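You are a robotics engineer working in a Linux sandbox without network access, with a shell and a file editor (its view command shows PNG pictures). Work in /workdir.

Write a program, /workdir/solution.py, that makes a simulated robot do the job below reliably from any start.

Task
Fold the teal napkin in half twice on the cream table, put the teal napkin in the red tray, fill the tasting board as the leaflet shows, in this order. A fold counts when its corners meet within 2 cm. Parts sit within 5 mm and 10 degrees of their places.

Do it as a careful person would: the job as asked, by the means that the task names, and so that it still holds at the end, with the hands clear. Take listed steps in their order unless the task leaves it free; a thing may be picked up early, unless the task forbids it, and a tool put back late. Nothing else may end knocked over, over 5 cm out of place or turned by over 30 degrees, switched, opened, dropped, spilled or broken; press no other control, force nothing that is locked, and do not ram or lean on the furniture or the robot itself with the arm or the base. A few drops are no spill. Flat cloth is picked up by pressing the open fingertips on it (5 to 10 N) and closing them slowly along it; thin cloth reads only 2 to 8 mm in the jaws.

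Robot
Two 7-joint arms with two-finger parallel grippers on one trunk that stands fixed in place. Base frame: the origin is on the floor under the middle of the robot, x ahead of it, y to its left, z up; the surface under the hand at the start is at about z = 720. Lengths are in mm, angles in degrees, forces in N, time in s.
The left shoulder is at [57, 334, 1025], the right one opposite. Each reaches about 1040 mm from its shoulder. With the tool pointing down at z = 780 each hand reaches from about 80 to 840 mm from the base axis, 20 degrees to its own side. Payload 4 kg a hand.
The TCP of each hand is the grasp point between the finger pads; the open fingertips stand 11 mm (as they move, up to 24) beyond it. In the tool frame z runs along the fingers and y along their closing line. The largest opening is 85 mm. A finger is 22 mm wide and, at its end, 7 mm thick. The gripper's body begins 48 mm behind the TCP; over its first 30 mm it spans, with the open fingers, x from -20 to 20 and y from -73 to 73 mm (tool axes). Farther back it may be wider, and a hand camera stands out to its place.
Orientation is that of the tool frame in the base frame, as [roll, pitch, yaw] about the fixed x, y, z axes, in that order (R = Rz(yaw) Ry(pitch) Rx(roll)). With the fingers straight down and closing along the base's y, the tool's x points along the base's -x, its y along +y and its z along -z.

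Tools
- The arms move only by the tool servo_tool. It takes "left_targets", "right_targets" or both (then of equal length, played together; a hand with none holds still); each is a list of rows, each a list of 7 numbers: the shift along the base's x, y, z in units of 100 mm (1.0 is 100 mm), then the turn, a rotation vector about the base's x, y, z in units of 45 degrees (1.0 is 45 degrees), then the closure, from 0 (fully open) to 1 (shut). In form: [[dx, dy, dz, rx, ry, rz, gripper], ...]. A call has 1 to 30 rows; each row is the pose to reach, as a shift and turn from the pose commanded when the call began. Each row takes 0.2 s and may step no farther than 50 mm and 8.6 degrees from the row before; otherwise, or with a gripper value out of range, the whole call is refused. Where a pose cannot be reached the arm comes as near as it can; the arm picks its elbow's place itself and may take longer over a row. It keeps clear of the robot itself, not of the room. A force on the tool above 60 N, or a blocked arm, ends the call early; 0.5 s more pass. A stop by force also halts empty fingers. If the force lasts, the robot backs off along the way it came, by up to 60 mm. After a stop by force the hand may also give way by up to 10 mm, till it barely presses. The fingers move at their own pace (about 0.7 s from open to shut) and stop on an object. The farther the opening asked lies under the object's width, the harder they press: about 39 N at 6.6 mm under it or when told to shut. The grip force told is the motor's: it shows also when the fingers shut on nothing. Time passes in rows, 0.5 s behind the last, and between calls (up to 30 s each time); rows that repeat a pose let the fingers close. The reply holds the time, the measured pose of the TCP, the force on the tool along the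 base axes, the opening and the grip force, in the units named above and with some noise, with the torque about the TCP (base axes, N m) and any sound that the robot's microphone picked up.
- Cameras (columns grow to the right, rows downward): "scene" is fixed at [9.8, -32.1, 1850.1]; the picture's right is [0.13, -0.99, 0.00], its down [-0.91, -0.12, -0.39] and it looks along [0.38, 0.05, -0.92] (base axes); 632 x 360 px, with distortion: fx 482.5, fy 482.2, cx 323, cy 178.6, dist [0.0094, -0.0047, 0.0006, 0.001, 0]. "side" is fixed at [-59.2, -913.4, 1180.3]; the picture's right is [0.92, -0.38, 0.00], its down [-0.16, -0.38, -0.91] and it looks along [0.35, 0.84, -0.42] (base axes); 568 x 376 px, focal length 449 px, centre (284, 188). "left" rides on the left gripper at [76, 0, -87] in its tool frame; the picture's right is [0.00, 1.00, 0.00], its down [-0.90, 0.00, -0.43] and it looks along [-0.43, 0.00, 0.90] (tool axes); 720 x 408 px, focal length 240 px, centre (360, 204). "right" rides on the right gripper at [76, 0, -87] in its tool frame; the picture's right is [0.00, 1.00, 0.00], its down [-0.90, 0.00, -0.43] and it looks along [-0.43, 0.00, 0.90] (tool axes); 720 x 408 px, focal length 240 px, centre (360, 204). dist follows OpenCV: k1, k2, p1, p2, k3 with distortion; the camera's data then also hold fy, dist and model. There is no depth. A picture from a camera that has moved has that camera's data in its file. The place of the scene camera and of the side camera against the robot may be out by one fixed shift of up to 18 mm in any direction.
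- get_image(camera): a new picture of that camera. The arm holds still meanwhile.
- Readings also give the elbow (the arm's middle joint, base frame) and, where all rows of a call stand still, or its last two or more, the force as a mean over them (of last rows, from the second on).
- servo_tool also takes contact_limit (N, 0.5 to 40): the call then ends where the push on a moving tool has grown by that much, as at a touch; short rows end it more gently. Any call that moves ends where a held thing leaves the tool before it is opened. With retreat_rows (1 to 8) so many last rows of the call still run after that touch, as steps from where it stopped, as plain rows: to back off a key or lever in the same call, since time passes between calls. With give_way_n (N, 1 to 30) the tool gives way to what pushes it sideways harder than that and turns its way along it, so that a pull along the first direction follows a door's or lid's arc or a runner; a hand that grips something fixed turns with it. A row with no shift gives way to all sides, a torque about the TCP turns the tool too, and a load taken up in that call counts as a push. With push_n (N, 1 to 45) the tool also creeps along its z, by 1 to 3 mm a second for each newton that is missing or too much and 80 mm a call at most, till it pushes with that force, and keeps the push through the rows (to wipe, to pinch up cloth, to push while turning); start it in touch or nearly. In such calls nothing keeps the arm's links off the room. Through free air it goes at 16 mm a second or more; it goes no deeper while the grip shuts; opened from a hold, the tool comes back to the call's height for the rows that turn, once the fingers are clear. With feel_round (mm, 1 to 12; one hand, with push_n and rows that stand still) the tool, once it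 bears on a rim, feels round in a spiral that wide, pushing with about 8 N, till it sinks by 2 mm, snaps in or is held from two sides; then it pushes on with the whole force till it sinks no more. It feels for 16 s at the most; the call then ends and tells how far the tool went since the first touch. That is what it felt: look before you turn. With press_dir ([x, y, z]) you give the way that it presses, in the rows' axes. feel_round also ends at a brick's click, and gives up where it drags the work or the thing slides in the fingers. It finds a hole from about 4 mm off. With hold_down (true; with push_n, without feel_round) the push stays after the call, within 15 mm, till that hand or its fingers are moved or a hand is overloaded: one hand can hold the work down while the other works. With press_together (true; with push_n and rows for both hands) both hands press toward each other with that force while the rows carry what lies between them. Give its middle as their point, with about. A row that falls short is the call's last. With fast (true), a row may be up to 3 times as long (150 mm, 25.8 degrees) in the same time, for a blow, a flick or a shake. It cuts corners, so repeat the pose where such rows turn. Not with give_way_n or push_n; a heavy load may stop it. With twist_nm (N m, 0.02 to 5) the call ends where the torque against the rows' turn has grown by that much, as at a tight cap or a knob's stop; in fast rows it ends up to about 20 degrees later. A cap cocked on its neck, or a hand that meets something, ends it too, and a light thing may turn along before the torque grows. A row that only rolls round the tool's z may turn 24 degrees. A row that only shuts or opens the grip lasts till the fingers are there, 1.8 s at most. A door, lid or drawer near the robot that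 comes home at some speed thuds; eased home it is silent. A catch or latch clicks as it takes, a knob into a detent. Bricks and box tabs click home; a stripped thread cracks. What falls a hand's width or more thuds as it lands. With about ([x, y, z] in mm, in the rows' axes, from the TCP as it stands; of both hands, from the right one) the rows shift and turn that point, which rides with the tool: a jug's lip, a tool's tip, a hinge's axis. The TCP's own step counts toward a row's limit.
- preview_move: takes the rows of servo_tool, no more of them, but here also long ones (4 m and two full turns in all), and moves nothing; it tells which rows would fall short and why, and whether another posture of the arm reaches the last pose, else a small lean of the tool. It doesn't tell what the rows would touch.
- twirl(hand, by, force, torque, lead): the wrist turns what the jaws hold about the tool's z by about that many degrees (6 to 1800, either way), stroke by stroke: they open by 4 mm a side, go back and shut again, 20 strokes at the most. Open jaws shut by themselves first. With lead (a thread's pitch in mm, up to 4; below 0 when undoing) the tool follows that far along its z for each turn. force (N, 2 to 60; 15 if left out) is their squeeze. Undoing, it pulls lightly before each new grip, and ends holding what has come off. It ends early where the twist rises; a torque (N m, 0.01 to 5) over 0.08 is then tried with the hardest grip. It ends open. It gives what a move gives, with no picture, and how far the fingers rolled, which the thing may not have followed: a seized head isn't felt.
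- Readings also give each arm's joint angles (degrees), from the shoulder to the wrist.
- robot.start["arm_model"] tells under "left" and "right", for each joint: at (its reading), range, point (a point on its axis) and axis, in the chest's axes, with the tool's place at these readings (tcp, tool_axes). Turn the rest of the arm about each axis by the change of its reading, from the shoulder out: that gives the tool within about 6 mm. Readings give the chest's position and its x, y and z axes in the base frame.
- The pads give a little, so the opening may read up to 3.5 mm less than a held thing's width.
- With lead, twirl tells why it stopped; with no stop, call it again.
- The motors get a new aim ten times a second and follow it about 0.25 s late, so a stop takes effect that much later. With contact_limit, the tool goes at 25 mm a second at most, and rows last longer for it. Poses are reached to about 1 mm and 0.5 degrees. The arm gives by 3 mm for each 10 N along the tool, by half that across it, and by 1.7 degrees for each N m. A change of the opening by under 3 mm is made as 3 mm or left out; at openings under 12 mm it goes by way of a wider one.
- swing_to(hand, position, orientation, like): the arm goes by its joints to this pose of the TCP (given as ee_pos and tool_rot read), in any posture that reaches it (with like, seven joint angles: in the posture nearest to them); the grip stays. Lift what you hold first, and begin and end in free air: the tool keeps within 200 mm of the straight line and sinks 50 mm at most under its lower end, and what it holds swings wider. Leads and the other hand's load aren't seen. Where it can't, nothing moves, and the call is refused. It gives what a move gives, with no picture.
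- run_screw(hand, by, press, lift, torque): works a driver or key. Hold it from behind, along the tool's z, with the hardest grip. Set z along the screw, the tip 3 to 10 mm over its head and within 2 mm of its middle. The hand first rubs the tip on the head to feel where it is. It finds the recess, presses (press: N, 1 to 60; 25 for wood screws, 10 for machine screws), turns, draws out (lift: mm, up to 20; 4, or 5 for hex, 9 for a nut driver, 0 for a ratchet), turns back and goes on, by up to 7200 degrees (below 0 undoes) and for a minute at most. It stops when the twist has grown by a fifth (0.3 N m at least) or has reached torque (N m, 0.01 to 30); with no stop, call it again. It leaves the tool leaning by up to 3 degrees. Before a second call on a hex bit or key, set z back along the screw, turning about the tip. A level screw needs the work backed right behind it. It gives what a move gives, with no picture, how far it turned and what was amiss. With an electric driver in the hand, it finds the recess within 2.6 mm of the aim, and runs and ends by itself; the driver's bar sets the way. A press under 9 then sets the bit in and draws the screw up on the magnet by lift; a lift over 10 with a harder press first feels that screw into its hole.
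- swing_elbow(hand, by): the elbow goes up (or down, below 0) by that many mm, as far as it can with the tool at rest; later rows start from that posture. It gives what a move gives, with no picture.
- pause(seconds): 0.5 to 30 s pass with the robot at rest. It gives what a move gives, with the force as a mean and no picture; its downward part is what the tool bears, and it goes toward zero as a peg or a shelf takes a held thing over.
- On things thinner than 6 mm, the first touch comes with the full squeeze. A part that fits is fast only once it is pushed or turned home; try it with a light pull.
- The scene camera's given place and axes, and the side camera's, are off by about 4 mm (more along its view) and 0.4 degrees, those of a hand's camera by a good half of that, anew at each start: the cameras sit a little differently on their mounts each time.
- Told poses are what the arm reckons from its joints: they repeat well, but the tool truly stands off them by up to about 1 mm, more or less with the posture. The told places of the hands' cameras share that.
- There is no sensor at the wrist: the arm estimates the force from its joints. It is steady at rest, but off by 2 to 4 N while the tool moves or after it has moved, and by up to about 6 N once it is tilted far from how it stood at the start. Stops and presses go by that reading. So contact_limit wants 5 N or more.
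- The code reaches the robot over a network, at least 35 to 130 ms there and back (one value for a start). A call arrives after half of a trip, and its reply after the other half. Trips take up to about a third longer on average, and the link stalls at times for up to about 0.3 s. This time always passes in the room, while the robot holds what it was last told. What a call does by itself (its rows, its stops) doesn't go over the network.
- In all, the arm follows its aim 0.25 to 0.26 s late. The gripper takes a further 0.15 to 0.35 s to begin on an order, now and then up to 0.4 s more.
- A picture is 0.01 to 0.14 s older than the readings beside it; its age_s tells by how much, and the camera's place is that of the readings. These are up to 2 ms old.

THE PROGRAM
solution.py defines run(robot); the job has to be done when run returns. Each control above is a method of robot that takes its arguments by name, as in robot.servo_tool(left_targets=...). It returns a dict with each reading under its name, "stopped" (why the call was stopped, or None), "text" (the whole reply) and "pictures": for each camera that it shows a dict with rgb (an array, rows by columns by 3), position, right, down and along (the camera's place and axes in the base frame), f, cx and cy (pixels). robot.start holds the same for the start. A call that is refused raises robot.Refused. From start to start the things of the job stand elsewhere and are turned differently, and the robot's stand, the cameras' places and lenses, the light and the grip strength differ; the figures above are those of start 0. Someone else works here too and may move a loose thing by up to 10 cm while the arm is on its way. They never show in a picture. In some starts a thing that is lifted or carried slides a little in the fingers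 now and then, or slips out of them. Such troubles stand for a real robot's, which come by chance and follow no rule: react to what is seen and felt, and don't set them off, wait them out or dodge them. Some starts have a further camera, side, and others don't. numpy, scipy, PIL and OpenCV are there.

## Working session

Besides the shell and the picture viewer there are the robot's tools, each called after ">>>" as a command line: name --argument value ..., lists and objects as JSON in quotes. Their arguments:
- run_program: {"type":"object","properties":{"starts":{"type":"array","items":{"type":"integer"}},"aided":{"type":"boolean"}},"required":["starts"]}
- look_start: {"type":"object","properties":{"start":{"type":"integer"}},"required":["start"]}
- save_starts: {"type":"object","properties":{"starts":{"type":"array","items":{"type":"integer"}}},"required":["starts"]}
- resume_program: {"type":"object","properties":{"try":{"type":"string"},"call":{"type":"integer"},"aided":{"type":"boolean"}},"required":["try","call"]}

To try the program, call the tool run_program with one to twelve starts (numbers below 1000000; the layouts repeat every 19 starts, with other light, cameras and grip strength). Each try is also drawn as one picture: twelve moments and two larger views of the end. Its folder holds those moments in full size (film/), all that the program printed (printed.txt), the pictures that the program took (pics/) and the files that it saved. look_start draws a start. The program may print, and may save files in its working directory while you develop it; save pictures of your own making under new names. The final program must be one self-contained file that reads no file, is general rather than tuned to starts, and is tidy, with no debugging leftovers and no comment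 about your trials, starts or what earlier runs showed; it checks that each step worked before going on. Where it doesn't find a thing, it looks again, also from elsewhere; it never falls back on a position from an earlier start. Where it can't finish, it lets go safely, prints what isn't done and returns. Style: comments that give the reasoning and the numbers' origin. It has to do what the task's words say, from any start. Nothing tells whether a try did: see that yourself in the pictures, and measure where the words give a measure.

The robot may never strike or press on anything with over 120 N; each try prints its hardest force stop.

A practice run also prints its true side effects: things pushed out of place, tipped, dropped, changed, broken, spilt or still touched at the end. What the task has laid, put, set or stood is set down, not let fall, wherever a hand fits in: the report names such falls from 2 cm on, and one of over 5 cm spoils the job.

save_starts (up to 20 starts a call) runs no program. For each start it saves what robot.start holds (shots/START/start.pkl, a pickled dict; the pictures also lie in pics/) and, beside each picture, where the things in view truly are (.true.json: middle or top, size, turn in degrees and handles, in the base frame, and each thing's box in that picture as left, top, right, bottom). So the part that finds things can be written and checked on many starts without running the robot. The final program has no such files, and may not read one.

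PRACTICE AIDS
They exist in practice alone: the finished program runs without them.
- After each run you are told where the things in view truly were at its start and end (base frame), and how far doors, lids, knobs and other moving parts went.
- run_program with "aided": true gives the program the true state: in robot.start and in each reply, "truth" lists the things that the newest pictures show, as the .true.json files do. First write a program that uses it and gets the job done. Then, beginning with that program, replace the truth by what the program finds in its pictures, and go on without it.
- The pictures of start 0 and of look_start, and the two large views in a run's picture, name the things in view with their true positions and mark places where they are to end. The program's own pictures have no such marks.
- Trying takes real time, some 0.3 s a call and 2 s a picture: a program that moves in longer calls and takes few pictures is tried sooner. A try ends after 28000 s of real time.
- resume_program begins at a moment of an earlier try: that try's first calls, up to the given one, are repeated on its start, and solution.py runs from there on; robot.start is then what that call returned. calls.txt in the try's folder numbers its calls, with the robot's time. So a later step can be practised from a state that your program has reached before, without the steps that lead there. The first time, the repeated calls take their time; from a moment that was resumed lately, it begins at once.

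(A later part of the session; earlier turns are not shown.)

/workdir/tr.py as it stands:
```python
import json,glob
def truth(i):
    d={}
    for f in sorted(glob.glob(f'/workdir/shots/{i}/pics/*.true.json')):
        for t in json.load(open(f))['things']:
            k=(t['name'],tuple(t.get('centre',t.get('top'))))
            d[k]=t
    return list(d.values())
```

```bash
cd /workdir; cat > geo.py <<'E'
import numpy as np, cv2
def proj(c,P):
    P=np.asarray(P,float); d=P-np.asarray(c['position'])
    z=d@np.asarray(c['along']); x=d@np.asarray(c['right'])/z; y=d@np.asarray(c['down'])/z
    if c.get('dist') is not None:
        k1,k2,p1,p2,k3=c['dist']; r=x*x+y*y; s=1+k1*r+k2*r*r+k3*r**3
        x,y=x*s+2*p1*x*y+p2*(r+2*x*x), y*s+p1*(r+2*y*y)+2*p2*x*y
    return np.stack([c['cx']+c['f']*x,c['cy']+c.get('fy',c['f'])*y],-1)
def warp(c,o,u,v,w,h,res=1.0):
    a,b=np.meshgrid(np.arange(int(w/res))*res,np.arange(int(h/res))*res)
    P=np.asarray(o,float)+a[...,None]*np.asarray(u,float)+b[...,None]*np.asarray(v,float)
    m=proj(c,P).astype(np.float32)
    return cv2.remap(c['rgb'],m[...,0],m[...,1],cv2.INTER_CUBIC)
E
python3 -c "
import pickle,cv2,numpy as np
from geo import *
from tr import *
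ims=[]
for i in range(19):
    s=pickle.load(open(f'shots/{i}/start.pkl','rb'))
    T={t['name']:t for t in truth(i)}
    tb=T['cream table']['top']
    print(i,tb,{k:(v.get('model'),v.get('dist')) for k,v in s['pictures'].items() if 'dist' in v}, [ (n,T[n].get('centre'),T[n]['yaw']) for n in ('tasting board','tasting leaflet','garnish rack') if n in T])
    cy=T['tasting leaflet']['centre'][1] if 'tasting leaflet' in T else tb[1]+350
    cx=tb[0]+194
    v=np.array([-0.5,0,-0.866])
    o=np.array([cx,cy+240,853])-v*170
    im=warp(s['pictures']['scene'],o,[0,-1,0],v,480,340,0.8)[:,:,::-1].copy()
    cv2.putText(im,str(i),(5,25),0,1,(0,0,255),2)
    ims.append(im)
ims+= [ims[0]*0]*5
for k in range(3):
    a=ims[k*6:k*6+6]
    cv2.imwrite(f'view/m{k}.png',np.vstack([np.hstack(a[j*2:j*2+2]) for j in range(3)]))
"
```

```text
0 [505.0, -100.0, 720.0] {'scene': ('radial', array([ 0.0094, -0.0047,  0.0006,  0.001 ,  0.    ]))} [('tasting board', [330.0, 225.0, 730.0], -90.0), ('tasting leaflet', [699.0, 310.0, 853.0], -90.0), ('garnish rack', [547.0, 237.0, 734.0], -95.0)]
1 [655.0, -150.0, 720.0] {'scene': ('radial', array([ 0.0094, -0.0047,  0.0006,  0.001 ,  0.    ]))} [('tasting board', [480.0, 175.0, 730.0], -90.0), ('tasting leaflet', [849.0, 208.0, 853.0], -89.0), ('garnish rack', [680.0, 175.0, 734.0], -90.0)]
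2 [655.0, -50.0, 720.0] {'scene': ('radial', array([ 0.0094, -0.0047,  0.0006,  0.001 ,  0.    ]))} []
3 [505.0, -100.0, 720.0] {'scene': ('radial', array([ 0.0094, -0.0047,  0.0006,  0.001 ,  0.    ]))} [('tasting board', [330.0, 225.0, 730.0], -90.0), ('tasting leaflet', [699.0, 294.0, 853.0], -91.0), ('garnish rack', [553.0, 206.0, 734.0], -88.0)]
4 [555.0, 0.0, 720.0] {'scene': ('radial', array([ 0.0094, -0.0047,  0.0006,  0.001 ,  0.    ]))} [('tasting board', [380.0, 325.0, 730.0], -90.0), ('tasting leaflet', [749.0, 410.0, 853.0], -90.0), ('garnish rack', [601.0, 240.0, 734.0], -88.0)]
5 [555.0, -50.0, 720.0] {'scene': ('radial', array([ 0.0094, -0.0047,  0.0006,  0.001 ,  0.    ]))} [('tasting board', [380.0, 275.0, 730.0], -90.0), ('tasting leaflet', [749.0, 360.0, 853.0], -90.0), ('garnish rack', [595.0, 282.0, 734.0], -94.0)]
6 [555.0, 0.0, 720.0] {'scene': ('radial', array([ 0.0094, -0.0047,  0.0006,  0.001 ,  0.    ]))} [('tasting board', [380.0, 325.0, 730.0], -90.0), ('tasting leaflet', [748.0, 409.0, 853.0], -90.0), ('garnish rack', [595.0, 368.0, 734.0], -84.0)]
7 [555.0, -50.0, 720.0] {'scene': ('radial', array([ 0.0094, -0.0047,  0.0006,  0.001 ,  0.    ]))} [('tasting board', [380.0, 275.0, 730.0], -90.0), ('garnish rack', [583.0, 283.0, 734.0], -92.0)]
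8 [505.0, -100.0, 720.0] {'scene': ('radial', array([ 0.0094, -0.0047,  0.0006,  0.001 ,  0.    ]))} [('tasting board', [330.0, 225.0, 730.0], -90.0), ('tasting leaflet', [683.0, 290.0, 853.0], -89.0), ('garnish rack', [533.0, 248.0, 734.0], -92.0)]
9 [655.0, 0.0, 720.0] {'scene': ('radial', array([ 0.0094, -0.0047,  0.0006,  0.001 ,  0.    ]))} [('tasting board', [480.0, 325.0, 730.0], -90.0), ('garnish rack', [696.0, 283.0, 734.0], -85.0)]
10 [655.0, -50.0, 720.0] {'scene': ('radial', array([ 0.0094, -0.0047,  0.0006,  0.001 ,  0.    ]))} [('tasting board', [480.0, 275.0, 730.0], -90.0), ('garnish rack', [669.0, 179.0, 734.0], -85.0)]
11 [605.0, -50.0, 720.0] {'scene': ('radial', array([ 0.0094, -0.0047,  0.0006,  0.001 ,  0.    ]))} [('tasting board', [430.0, 275.0, 730.0], -90.0), ('tasting leaflet', [799.0, 360.0, 853.0], -90.0), ('garnish rack', [637.0, 216.0, 734.0], -99.0)]
12 [505.0, 0.0, 720.0] {'scene': ('radial', array([ 0.0094, -0.0047,  0.0006,  0.001 ,  0.    ]))} [('tasting board', [330.0, 325.0, 730.0], -90.0), ('tasting leaflet', [694.0, 423.0, 853.0], -90.0), ('garnish rack', [544.0, 296.0, 734.0], -85.0)]
13 [505.0, -100.0, 720.0] {'scene': ('radial', array([ 0.0094, -0.0047,  0.0006,  0.001 ,  0.    ]))} [('tasting board', [330.0, 225.0, 730.0], -90.0), ('tasting leaflet', [699.0, 310.0, 853.0], -90.0), ('garnish rack', [549.0, 184.0, 734.0], -94.0)]
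14 [505.0, -100.0, 720.0] {'scene': ('radial', array([ 0.0094, -0.0047,  0.0006,  0.001 ,  0.    ]))} [('tasting board', [330.0, 225.0, 730.0], -90.0), ('tasting leaflet', [694.0, 302.0, 853.0], -90.0), ('garnish rack', [547.0, 232.0, 734.0], -92.0)]
15 [505.0, -100.0, 720.0] {'scene': ('radial', array([ 0.0094, -0.0047,  0.0006,  0.001 ,  0.    ]))} [('tasting board', [330.0, 225.0, 730.0], -90.0), ('tasting leaflet', [702.0, 297.0, 853.0], -90.0), ('garnish rack', [532.0, 170.0, 734.0], -91.0)]
16 [605.0, -100.0, 720.0] {'scene': ('radial', array([ 0.0094, -0.0047,  0.0006,  0.001 ,  0.    ]))} [('tasting board', [430.0, 225.0, 730.0], -90.0), ('tasting leaflet', [793.0, 311.0, 853.0], -92.0), ('garnish rack', [640.0, 200.0, 734.0], -92.0)]
17 [655.0, -150.0, 720.0] {'scene': ('radial', array([ 0.0094, -0.0047,  0.0006,  0.001 ,  0.    ]))} [('tasting board', [480.0, 175.0, 730.0], -90.0), ('garnish rack', [698.0, 182.0, 734.0], -86.0)]
18 [555.0, -50.0, 720.0] {'scene': ('radial', array([ 0.0094, -0.0047,  0.0006,  0.001 ,  0.    ]))} [('tasting board', [380.0, 275.0, 730.0], -90.0), ('garnish rack', [586.0, 257.0, 734.0], -90.0)]
```

View /workdir/view/m1.png

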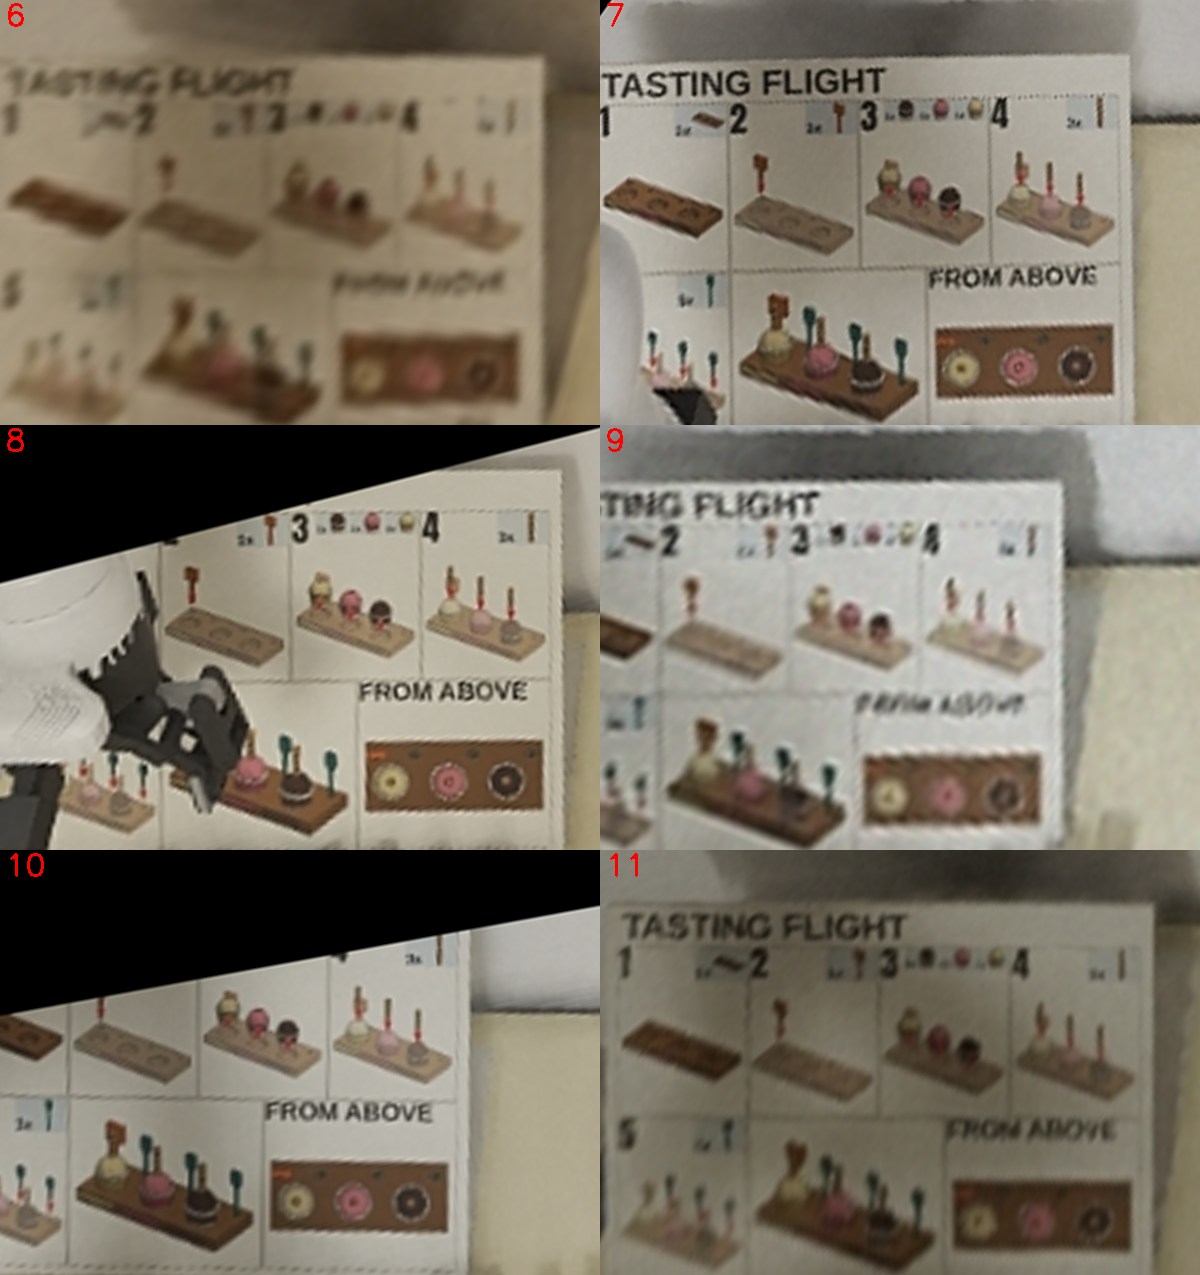

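View /workdir/view/m0.png

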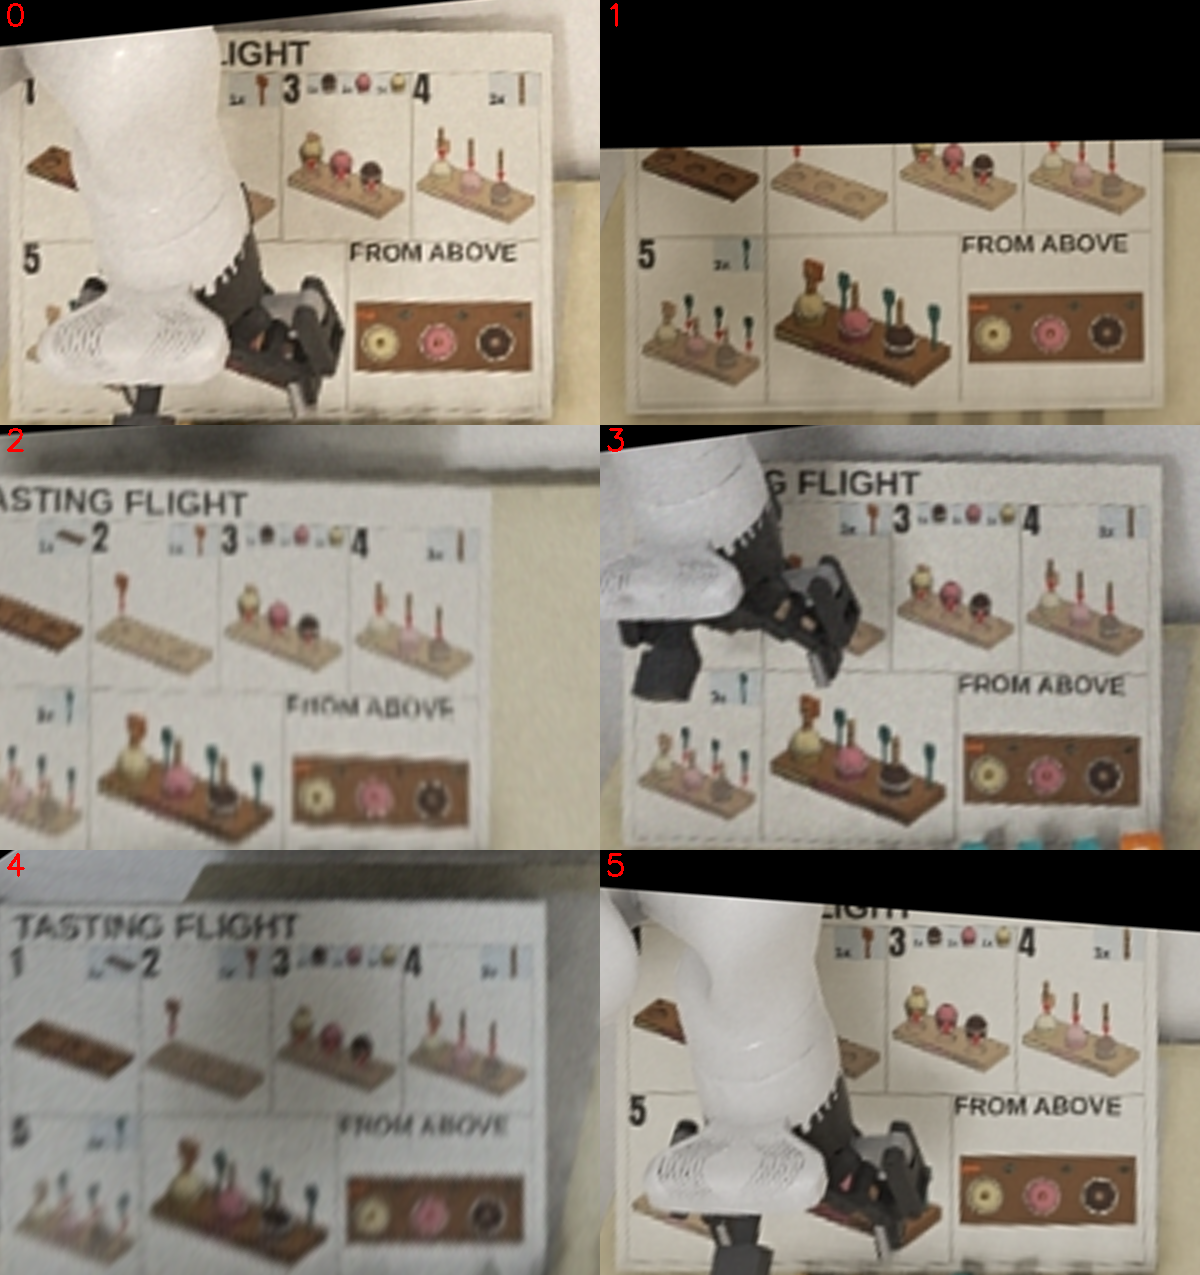

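View /workdir/view/m2.png

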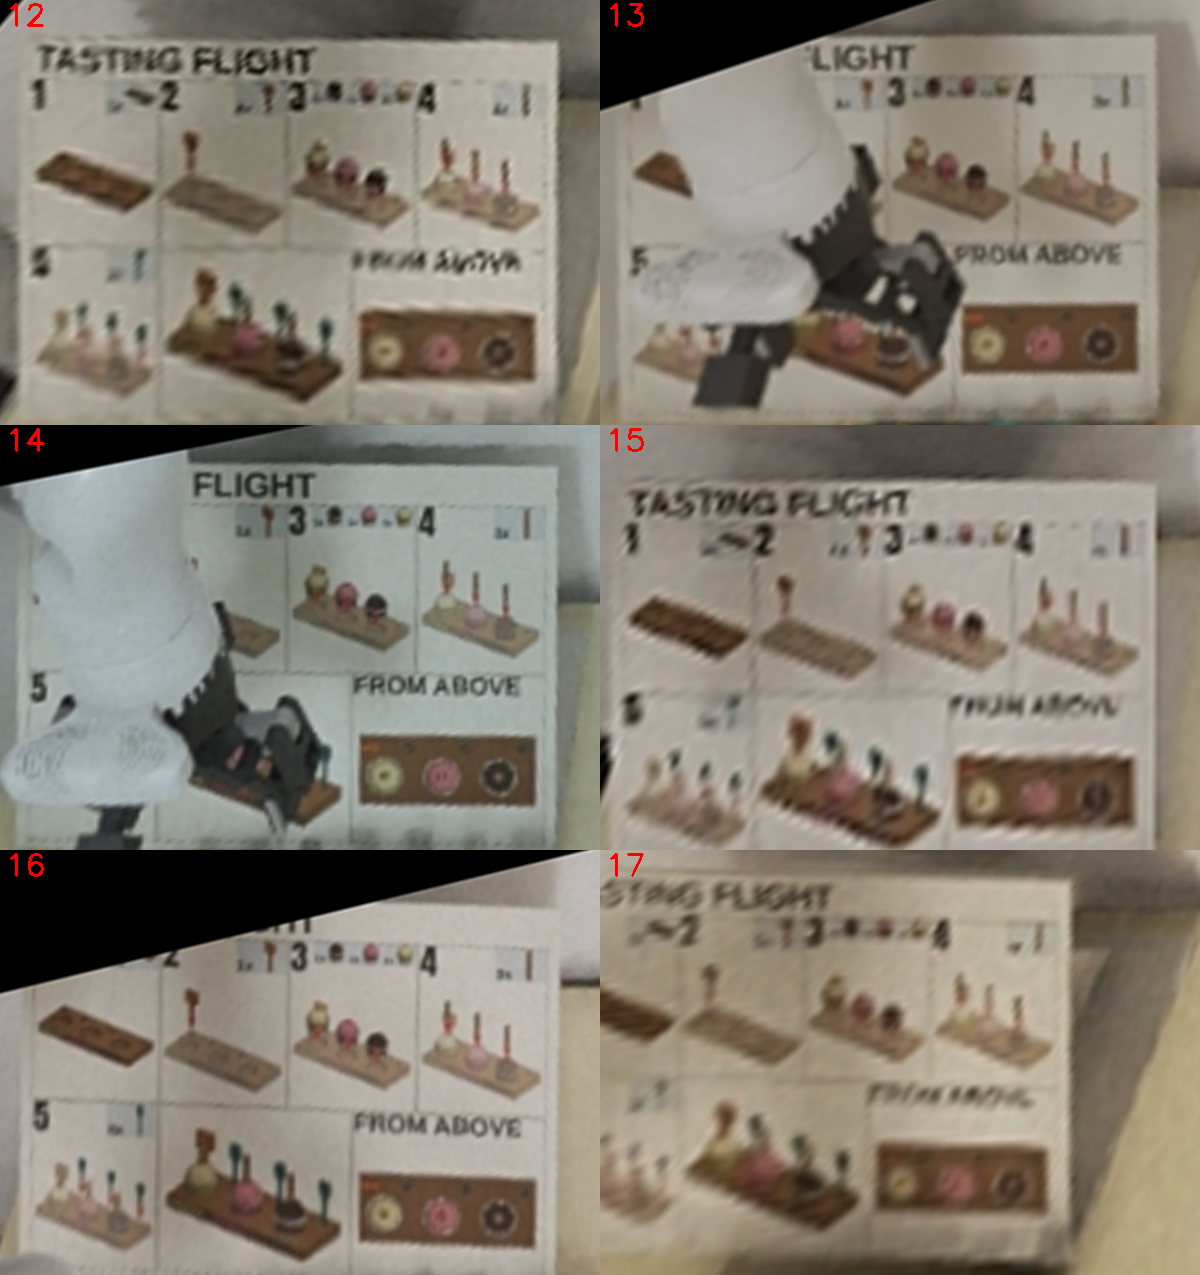

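```bash
cd /workdir; python3 -c "
from tr import *
import numpy as np
for i in range(19):
    T={t['name']:t for t in truth(i)}
    n=T['teal napkin']; oc=np.array(n['own_corners'])
    tb=T['cream table']['top']
    print(i,'table',tb[:2],'nap',n['centre'][:2],n['own_corners'],'tray',T['red tray'].get('top',T['red tray'].get('centre'))[:2],T['red tray']['yaw'],'minY taster',min(T[k]['centre'][1] for k in T if 'taster' in k))
" | sed 's/\.0//g'
```

```text
0 table [505, -100] nap [493, -136] [[496, -26, 721], [550, -143, 739], [552, -195, 721], [437, -163, 721]] tray [384, -403] -84 minY taster 82
1 table [655, -150] nap [507, -193] [[541, -91, 721], [561, -199, 721], [555, -270, 724], [454, -186, 720]] tray [736, -493] -129 minY taster -39
2 table [655, -50] nap [542, -59] [[565, 52, 721], [595, -68, 721], [599, -140, 721], [452, -46, 721]] tray [677, -361] -80 minY taster 84
3 table [505, -100] nap [469, -175] [[497, -67, 723], [520, -173, 721], [522, -272, 721], [367, -143, 721]] tray [440, -415] -104 minY taster -15
4 table [555, 0] nap [445, -61] [[471, 35, 724], [496, -65, 721], [480, -162, 721], [361, -45, 721]] tray [434, -349] -116 minY taster 147
5 table [555, -50] nap [542, -125] [[556, -10, 721], [589, -93, 721], [606, -191, 728], [436, -125, 723]] tray [421, -356] -77 minY taster 85
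6 table [555, 0] nap [512, -33] [[510, 83, 721], [570, -5, 721], [580, -88, 737], [467, -85, 721]] tray [622, -353] -94 minY taster 97
7 table [555, -50] nap [458, -115] [[509, -18, 721], [508, -132, 721], [484, -206, 722], [391, -106, 721]] tray [553, -381] -125 minY taster 89
8 table [505, -100] nap [394, -148] [[457, -63, 721], [450, -171, 724], [417, -238, 721], [328, -117, 721]] tray [481, -381] -81 minY taster 51
9 table [655, 0] nap [564, -63] [[582, 51, 721], [622, -64, 721], [626, -126, 726], [488, -85, 721]] tray [573, -335] -121 minY taster 82
10 table [655, -50] nap [588, -138] [[598, -18, 721], [652, -113, 721], [630, -250, 741], [494, -143, 721]] tray [741, -284] -93 minY taster 73
11 table [605, -50] nap [522, -93] [[496, 5, 721], [572, -64, 721], [594, -140, 736], [468, -116, 721]] tray [601, -329] -79 minY taster 104
12 table [505, 0] nap [441, 6] [[462, 109, 721], [499, 0, 721], [499, -73, 721], [361, -4, 721]] tray [534, -298] -87 minY taster 241
13 table [505, -100] nap [453, -124] [[494, -6, 721], [536, -107, 721], [510, -204, 721], [367, -139, 721]] tray [446, -395] -54 minY taster 36
14 table [505, -100] nap [423, -102] [[463, -1, 722], [467, -107, 721], [434, -214, 721], [340, -65, 721]] tray [465, -477] -106 minY taster 100
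15 table [505, -100] nap [423, -144] [[463, -40, 721], [467, -159, 721], [450, -233, 721], [359, -139, 721]] tray [582, -417] -107 minY taster 11
16 table [605, -100] nap [537, -74] [[588, 44, 721], [589, -83, 721], [589, -176, 721], [446, -34, 726]] tray [628, -392] -68 minY taster 180
17 table [655, -150] nap [605, -165] [[636, -47, 721], [671, -148, 721], [661, -232, 721], [495, -160, 722]] tray [627, -420] -102 minY taster 10
18 table [555, -50] nap [452, -34] [[484, 67, 721], [494, -44, 721], [479, -130, 721], [398, -29, 721]] tray [596, -350] -66 minY taster 81
```

```bash
cd /workdir; mkdir -p src exp; cat > exp/lib.py <<'E'
import time
import numpy as np, cv2
from scipy.spatial.transform import Rotation as Rot
TABLE=720.0
def down(yaw,lean=0.0):
    return Rot.from_euler('z',yaw,degrees=True).as_matrix()@Rot.from_euler('y',lean,degrees=True).as_matrix()@np.diag([-1.,1,-1])
def tip(w): return 11+np.sqrt(57.15**2-(w/2-5.5)**2)-43.55
class Bot:
    def __init__(s,robot):
        s.r=robot; s.last=robot.start; s.truth=robot.start.get('truth')
        s.g={h:float(np.clip(1-robot.start[h+'_grip_width']/85,0,1)) for h in('left','right')}
        for h in s.g:
            if robot.start[h+'_finger_force']>10: s.g[h]=1.0
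    def p(s,h): return np.array(s.last[h+'_ee_pos'],float)
    def R(s,h): return Rot.from_euler('xyz',s.last[h+'_tool_rot'],degrees=True).as_matrix()
    def w(s,h): return s.last[h+'_grip_width']
    def F(s,h): return np.array(s.last[h+'_wrist_force'])
    def note(s,r):
        if 'left_ee_pos' in r: s.last=r
        if r.get('truth'): s.truth=r['truth']
        return r
    def pic(s,c):
        r=s.note(s.r.get_image(camera=c)); return r['pictures'][c]
    def nap(s):
        for t in (s.truth['things'] if isinstance(s.truth,dict) else s.truth):
            if t['name']=='teal napkin': return t
    def play(s,paths,**kw):
        """paths: hand -> list of (p,R,g) one per row, absolute"""
        n=len(next(iter(paths.values())))
        base={h:(s.p(h),s.R(h)) for h in paths}
        for a in range(0,n,30):
            args={}
            for h,path in paths.items():
                p0,R0=base[h]
                args[h+'_targets']=[[*((p-p0)/100),*(Rot.from_matrix(R@R0.T).as_rotvec(degrees=True)/45),float(g)] for p,R,g in path[a:a+30]]
                args[h+'_targets']=[[float(x) for x in row] for row in args[h+'_targets']]
                base[h]=path[a:a+30][-1][:2]; s.g[h]=path[a:a+30][-1][2]
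            r=s.note(s.r.servo_tool(**args,**kw))
            if r['stopped']: print('STOP',r['stopped']); break
        return r
    def go(s,step=40,**kw):
        """left=[(p,R,g),...] waypoints; None keeps"""
        ways={h:kw.pop(h) for h in('left','right') if h in kw}
        ways={h:([w] if isinstance(w,tuple) else w) for h,w in ways.items()}
        cur={h:(s.p(h),s.R(h),s.g[h]) for h in ways}; paths={h:[] for h in ways}
        for k in range(len(next(iter(ways.values())))):
            nx={h:tuple(cur[h][i] if ways[h][k][i] is None else (np.array(ways[h][k][i],float) if i<2 else ways[h][k][i]) for i in range(3)) for h in ways}
            rv={h:Rot.from_matrix(nx[h][1]@cur[h][1].T).as_rotvec(degrees=True) for h in ways}
            n=max(1,*[int(np.ceil(max(np.linalg.norm(nx[h][0]-cur[h][0])/step,np.linalg.norm(rv[h])/8))) for h in ways])
            for h in ways:
                for i in range(1,n+1):
                    t=i/n
                    paths[h].append((cur[h][0]+t*(nx[h][0]-cur[h][0]),Rot.from_rotvec(rv[h]*t,degrees=True).as_matrix()@cur[h][1],cur[h][2]+t*(nx[h][2]-cur[h][2])))
            cur=nx
        return s.play(paths,**kw)
    def st(s,h,tag=''):
        print(f"{tag} t={s.last['clock']} {h} p={s.p(h)} rot={s.last[h+'_tool_rot']} F={s.F(h)} w={s.w(h)} gf={s.last[h+'_finger_force']} q={s.last[h+'_joint angles']}")
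    def pn(s,tag=''):
        n=s.nap(); print(tag,'NAP',n and {k:n[k] for k in n if k not in('name','box')})
E
cat > exp/e1.py <<'E'
def run(robot):
    b=Bot(robot); t0=time.time()
    print(type(b.truth)); n=b.nap(); b.pn()
    c=np.array(n['centre']); oc=np.array(n['own_corners'])
    r=b.go(right=([c[0]-10,c[1],880],down(0),0)); print(r['text'],list(r['pictures']),r.keys(),time.time()-t0)
    b.pic('right'); print(time.time()-t0)
    k=oc[0]; d=(c-k)[:2]; d/=np.linalg.norm(d)
    g=k[:2]+d*18
    yaw=np.degrees(np.arctan2(d[1],d[0]))  # tool x along d: closing across
    yaw=(yaw+150)%180-150
    print('yaw',yaw)
    b.go(right=[([*g,850],down(yaw),0.6),([*g,TABLE+24+8],None,None)]); b.st('right')
    b.pic('right')
    r=b.go(right=([*g,TABLE+15],None,None),step=3,contact_limit=6); print(r['text'])
    p=b.p('right');R=b.R('right')
    r=b.play({'right':[(p,R,x) for x in [0.6]*3+list(np.linspace(0.6,1,8))+[1]*3]},push_n=7); print(r['text'])
    b.pic('right');print(time.time()-t0)
    b.go(right=([*g,TABLE+100],None,None),step=20); b.st('right'); b.pic('right'); b.pn()
    b.go(right=([450,-130,TABLE+480],None,None),step=30); b.st('right'); b.pic('scene'); b.pic('side'); b.pn()
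    print(time.time()-t0)
    b.go(left=([450,300,1050],down(0),0))
    b.go(left=([450,200,1000],down(-90,-60),0)); b.st('left'); b.pic('left'); b.pn()
    print(time.time()-t0)
E
cat exp/lib.py exp/e1.py > solution.py
```

```text
(no output)
```

>>> run_program --starts '[0]' --aided true

```text
start 0: the program ran to its end; ended at 20 s after 15 calls; force stops 0; side effects: tf napkin is still touched; picture: runs/002_start0/film.png
truly, at the start (base frame, mm): teal napkin middle [493.0, -136.0, 740.0], its own corners [[496.0, -26.0, 721.0], [550.0, -143.0, 739.0], [552.0, -195.0, 721.0], [437.0, -163.0, 721.0]], 21% lying open; cream table top [505.0, -100.0, 720.0], turned -90.0 degrees; red tray top [384.0, -403.0, 724.0], turned -84.0 degrees; vanilla taster middle [428.0, 224.0, 750.0], turned 161.0 degrees; wafer roll middle [557.0, 356.0, 762.0], turned -95.0 degrees; gelato spoon middle [547.0, 237.0, 771.0], turned -95.0 degrees; strawberry taster middle [460.0, 82.0, 750.0], turned -44.0 degrees; wafer roll middle [554.0, 317.0, 762.0], turned -95.0 degrees; gelato spoon middle [543.0, 197.0, 771.0], turned -95.0 degrees; chocolate taster middle [466.0, 393.0, 750.0], turned 99.0 degrees; wafer roll middle [550.0, 277.0, 762.0], turned -95.0 degrees; gelato spoon middle [540.0, 157.0, 771.0], turned -95.0 degrees; table number middle [536.0, 117.0, 771.0], turned -95.0 degrees; garnish rack middle [547.0, 237.0, 734.0], turned -95.0 degrees; tasting leaflet middle [699.0, 310.0, 853.0], turned -90.0 degrees; tasting board middle [330.0, 225.0, 730.0], turned -90.0 degrees
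truly, at the end (base frame, mm): teal napkin middle [454.0, -156.0, 981.0], its own corners [[451.0, -118.0, 1188.0], [444.0, -122.0, 900.0], [476.0, -150.0, 776.0], [430.0, -136.0, 928.0]], 10% lying open; cream table top [505.0, -100.0, 720.0], turned -90.0 degrees; red tray top [384.0, -403.0, 724.0], turned -84.0 degrees; vanilla taster middle [428.0, 224.0, 750.0], turned 161.0 degrees; wafer roll middle [557.0, 356.0, 762.0], turned -95.0 degrees; gelato spoon middle [547.0, 237.0, 771.0], turned -95.0 degrees; strawberry taster middle [460.0, 82.0, 750.0], turned -44.0 degrees; wafer roll middle [554.0, 317.0, 762.0], turned -95.0 degrees; gelato spoon middle [543.0, 197.0, 771.0], turned -95.0 degrees; chocolate taster middle [466.0, 393.0, 750.0], turned 99.0 degrees; wafer roll middle [550.0, 277.0, 762.0], turned -95.0 degrees; gelato spoon middle [540.0, 157.0, 771.0], turned -95.0 degrees; table number middle [536.0, 117.0, 771.0], turned -95.0 degrees; garnish rack middle [547.0, 237.0, 734.0], turned -95.0 degrees; tasting board middle [330.0, 225.0, 730.0], turned -90.0 degrees; tasting leaflet middle [699.0, 310.0, 853.0], turned -90.0 degrees
s z of: [280.0, -170.0]
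chest position: [-0.1, 0.1, 1024.7]
chest axes: [[1.0, 0.0, 0.0], [0.0, 1.0, 0.0], [0.0, 0.0, 1.0]]
stopped in row 6 (right hand): the force on the tool changed by as much as was asked; the commanded pose now lies on the row's line, as far along as the tool got
clock: 10.8
left_ee_pos: [474.6, 263.5, 997.5]
left_tool_rot: [180.0, 0.0, -180.0]
left_wrist_force: [0.3, 0.1, -0.1]
left_mean force: [0.36, 0.08, -0.02]
left_moment: [-0.04, -0.03, 0.07]
left_grip_width: 85.2
left_finger_force: 0.1
left_joint angles: [-34.0, 33.9, -69.6, 92.7, 32.5, 76.4, 139.7]
left_elbow: [244.9, 465.9, 1377.1]
right_ee_pos: [496.8, -43.5, 745.1]
right_tool_rot: [-179.9, -0.2, 88.6]
right_wrist_force: [-1.3, -0.3, 8.0]
right_mean force: [-0.56, -0.24, 7.02]
right_moment: [-0.01, 0.02, 0.26]
right_grip_width: 2.0
right_finger_force: 38.8
right_joint angles: [26.8, 50.5, -10.4, 90.2, 12.0, 40.4, 45.9]
right_elbow: [352.0, -189.0, 1293.0]
right joints allow a turn about the tool's z of: [280.0, -170.0]
chest position: [-0.2, 0.1, 1024.7]
chest axes: [[1.0, 0.0, 0.0001], [0.0, 1.0, 0.0], [-0.0001, 0.0, 1.0]]
17.29533076286316
 t=12.2 right p=[494.  -45.4 816.9] rot=[-179.7, -0.1, 88.6] F=[ 0.3 -0.4 -0.8] w=2.0 gf=39.0 q=[25.6, 43.5, -12.3, 88.6, 10.7, 49.3, 46.9]
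 NAP {'centre': [488.0, -135.0, 746.0], 'corners': [[473.0, -232.0, 721.0], [560.0, -89.0, 731.0], [495.0, -33.0, 805.0], [393.0, -157.0, 721.0]], 'top_z': 805.0, 'own_corners': [[495.0, -33.0, 805.0], [551.0, -143.0, 740.0], [552.0, -192.0, 721.0], [437.0, -162.0, 721.0]], 'lies_open': 0.21}
 t=15.7 right p=[ 450.3 -130.3 1200.5] rot=[-179.7, -0.1, 88.5] F=[-0.2 -0.2 -0.3] w=2.0 gf=39.1 q=[17.6, 20.0, -16.0, 54.3, 5.3, 106.6, 57.4]
 NAP {'centre': [453.0, -158.0, 981.0], 'corners': [[460.0, -232.0, 876.0], [519.0, -117.0, 848.0], [478.0, -103.0, 867.0], [390.0, -173.0, 918.0]], 'top_z': 1188.0, 'own_corners': [[451.0, -118.0, 1188.0], [439.0, -122.0, 900.0], [468.0, -154.0, 776.0], [426.0, -140.0, 927.0]], 'lies_open': 0.1}
30.73007559776306
 t=20.4 left p=[ 449.2  209.3 1005.1] rot=[-171.5, 54.0, 106.0] F=[ 0.  -0.2  1.4] w=85.2 gf=0.1 q=[-22.5, 111.3, -171.3, 112.1, 77.1, 117.5, 175.5]
 NAP {'centre': [454.0, -156.0, 981.0], 'corners': [[437.0, -225.0, 882.0], [529.0, -131.0, 840.0], [499.0, -108.0, 861.0], [389.0, -145.0, 923.0]], 'top_z': 1188.0, 'own_corners': [[451.0, -118.0, 1188.0], [444.0, -122.0, 900.0], [476.0, -150.0, 776.0], [430.0, -135.0, 928.0]], 'lies_open': 0.1}
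38.106972217559814
```

```bash
cd /workdir; ls
```

```text
exp
geo.py
pics
runs
shots
solution.py
src
start0
tr.py
view
```

```bash
cd /workdir; ls runs/002_start0 runs/002_start0/*/; head -c 1500 runs/002_start0/printed.txt; cat runs/002_start0/calls.txt | cut -c1-150; cat > mont.py <<'E'
import sys,cv2,numpy as np,glob
def mont(files,out,cols=2,w=640):
    ims=[]
    for f in files:
        im=cv2.imread(f) if isinstance(f,str) else f
        im=cv2.resize(im,(w,int(im.shape[0]*w/im.shape[1])),interpolation=cv2.INTER_AREA)
        if isinstance(f,str): cv2.putText(im,f.split('/')[-1][:-4],(4,14),0,0.45,(0,0,255),1)
        ims.append(im)
    h=max(i.shape[0] for i in ims)
    ims=[np.pad(i,((0,h-i.shape[0]),(0,0),(0,0))) for i in ims]
    while len(ims)%cols: ims.append(ims[0]*0)
    cv2.imwrite(out,np.vstack([np.hstack(ims[k:k+cols]) for k in range(0,len(ims),cols)]))
if __name__=='__main__':
    mont(sys.argv[3:],'/workdir/view/m.png',int(sys.argv[1]),int(sys.argv[2]))
E
python3 mont.py 2 720 $(ls runs/002_start0/pics/*.png | grep -v /000_)
```

```text
runs/002_start0:
calls.txt
film
film.png
pics
printed.txt
solution.py

runs/002_start0/film/:
00_0s.png
01_0s.png
02_5s.png
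03_5s.png
04_5s.png
05_11s.png
06_11s.png
07_16s.png
08_16s.png
09_16s.png
10_20s.png
11_20s.png

runs/002_start0/pics/:
000_left.json
000_left.png
000_right.json
000_right.png
000_scene.json
000_scene.png
000_side.json
000_side.png
002_right.json
002_right.png
005_right.json
005_right.png
009_right.json
009_right.png
011_right.json
011_right.png
013_scene.json
013_scene.png
014_side.json
014_side.png
017_left.json
017_left.png
<class 'list'>
 NAP {'centre': [493.0, -136.0, 740.0], 'corners': [[473.0, -231.0, 721.0], [559.0, -69.0, 721.0], [496.0, -26.0, 721.0], [394.0, -155.0, 721.0]], 'top_z': 778.0, 'own_corners': [[496.0, -26.0, 721.0], [550.0, -143.0, 739.0], [552.0, -195.0, 721.0], [437.0, -163.0, 721.0]], 'lies_open': 0.21}
clock: 1.4
left_ee_pos: [474.7, 263.5, 997.4]
left_tool_rot: [-179.9, 0.0, -180.0]
left_wrist_force: [0.2, -0.1, 0.0]
left_moment: [-0.05, 0.01, 0.01]
left_grip_width: 85.2
left_finger_force: 0.1
left_joint angles: [-34.0, 33.9, -69.6, 92.7, 32.5, 76.5, 139.7]
left_elbow: [244.9, 465.9, 1377.1]
right_ee_pos: [482.8, -135.2, 879.7]
right_tool_rot: [179.9, 0.0, -180.0]
right_wrist_force: [0.4, 0.1, 1.3]
right_moment: [-0.01, 0.1, 0.13]
right_grip_width: 85.2
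right_finger_force: 0.1
right_joint angles: [0.7, 37.1, -37.6, 96.0, 26.3, 56.0, 132.4]
right_elbow: [311.1, -333.9, 1362.9]
right joints allow a turn about the tool's z of: [360.0, -70.0]
chest position: [-0.1, 0.1, 1024.7]
chest axes: [[1.0, 0.0, 0.0], [0.0, 1.0, 0.0], [0.0, 0.0, 1.0]] [] dict_keys(['stopped', 'text', 'clock', 'left_ee_pos', 'left_tool_rot', 'left_wrist_force', 'left_moment', 'left_grip_width', 'left_finger_force', 'left_joint angles', 'left_elbow', 'right_ee_pos', 'right_tool_rot', 'right_wrist_force', 'right_moment', 'right_grip_width', 'right_finger_force', 'right_joint angles', 'right_elbow', "right joints allow a turn about the tool's z of", 'chest position', 'chest axes', 'truth', 'pictures']) 0.1 1.4 s servo_tool
2 1.4 s get_image
3 5.0 s servo_tool
4 5.1 s get_image
5 6.8 s servo_tool
6 10.8 s servo_tool
7 10.9 s get_image
8 12.2 s servo_tool
9 12.3 s get_image
10 15.7 s servo_tool
11 15.8 s get_image
12 15.9 s get_image
13 16.8 s servo_tool
14 20.4 s servo_tool
15 20.5 s get_image
```

View /workdir/view/m.png

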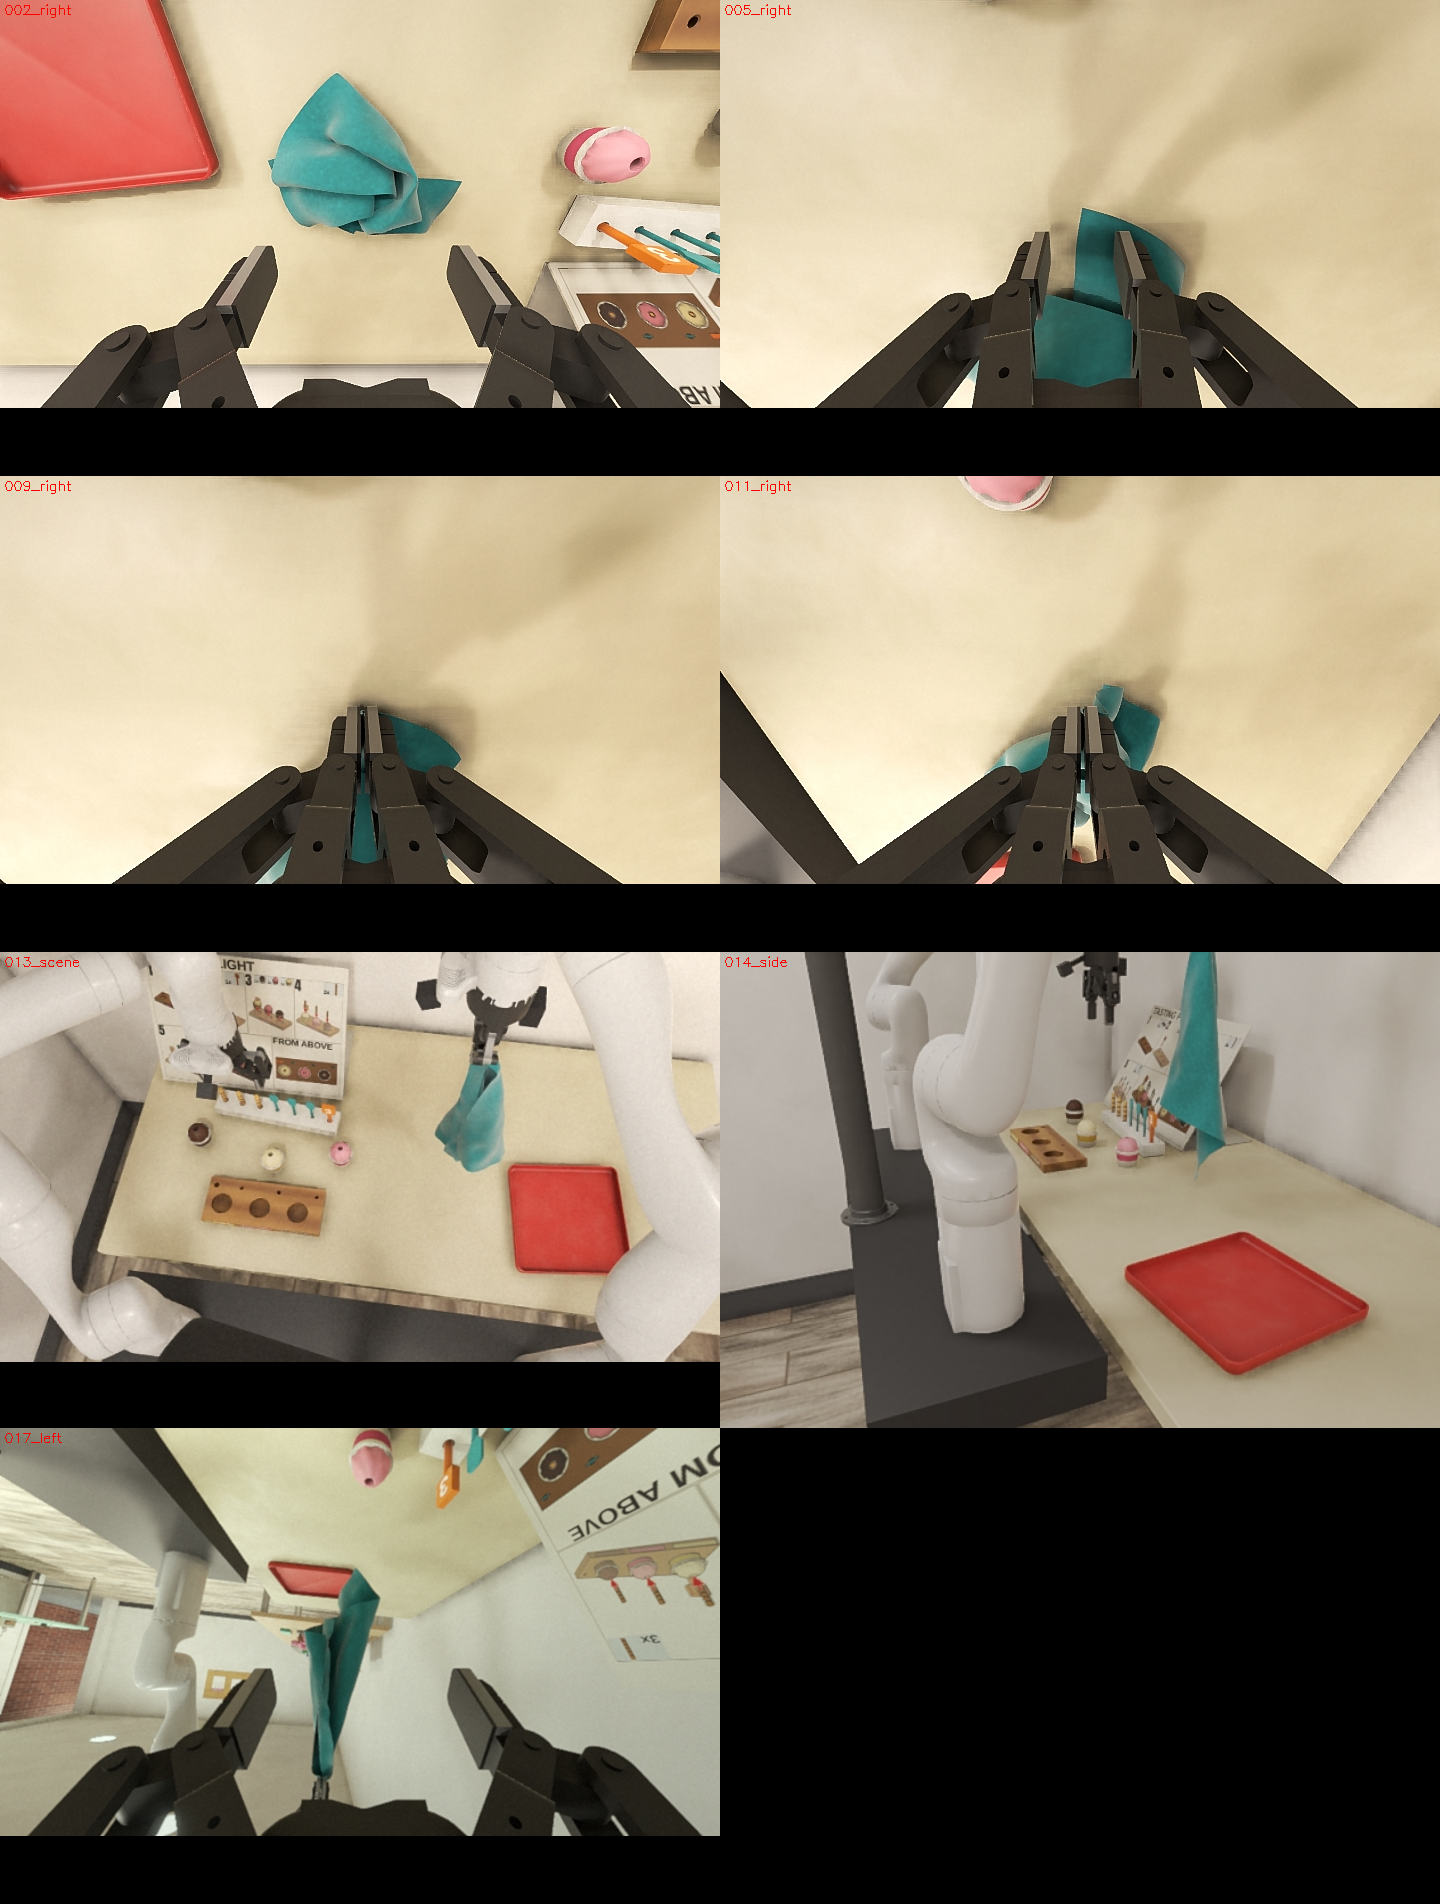

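```bash
cd /workdir; python3 -c "
from tr import *
from geo import *
import numpy as np,pickle,cv2
from mont import mont
ims=[]
for i in range(19):
    s=pickle.load(open(f'shots/{i}/start.pkl','rb'))
    T=truth(i)
    im=np.full((450,700,3),255,np.uint8)
    px=lambda p:(int((600-p[1])/2),int((1000-p[0])/2))
    for x in range(200,1001,100): cv2.line(im,px((x,600)),px((x,-800)),(230,230,230))
    for y in range(-800,601,100): cv2.line(im,px((100,y)),px((1000,y)),(230,230,230) if y else (0,200,0))
    for t in T:
        c=t.get('centre',t.get('top'))
        if 'size' in t:
            a=np.radians(t['yaw']);u=np.array([np.cos(a),np.sin(a)]);v=np.array([-u[1],u[0]])
            if 'taster' in t['name']: cv2.circle(im,px(c),12,(200,0,200),-1); continue
            P=[px(np.array(c[:2])+u*t['size'][0]/2*a+v*t['size'][1]/2*b) for a,b in((1,1),(1,-1),(-1,-1),(-1,1))]
            cv2.polylines(im,[np.array(P)],True,(0,0,255) if 'tray' in t['name'] else (0,0,0),2)
        else:
            cv2.polylines(im,[np.array([px(p) for p in t['corners']])],True,(150,150,0),2)
            cv2.rectangle(im,px(np.array(c[:2])+150),px(np.array(c[:2])-150),(150,150,0),1)
    cv2.putText(im,str(i),(5,35),0,1.2,(0,0,255),2)
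    ims.append(im)
mont(ims,'view/m.png',4,400)
"
```

```text
(no output)
```

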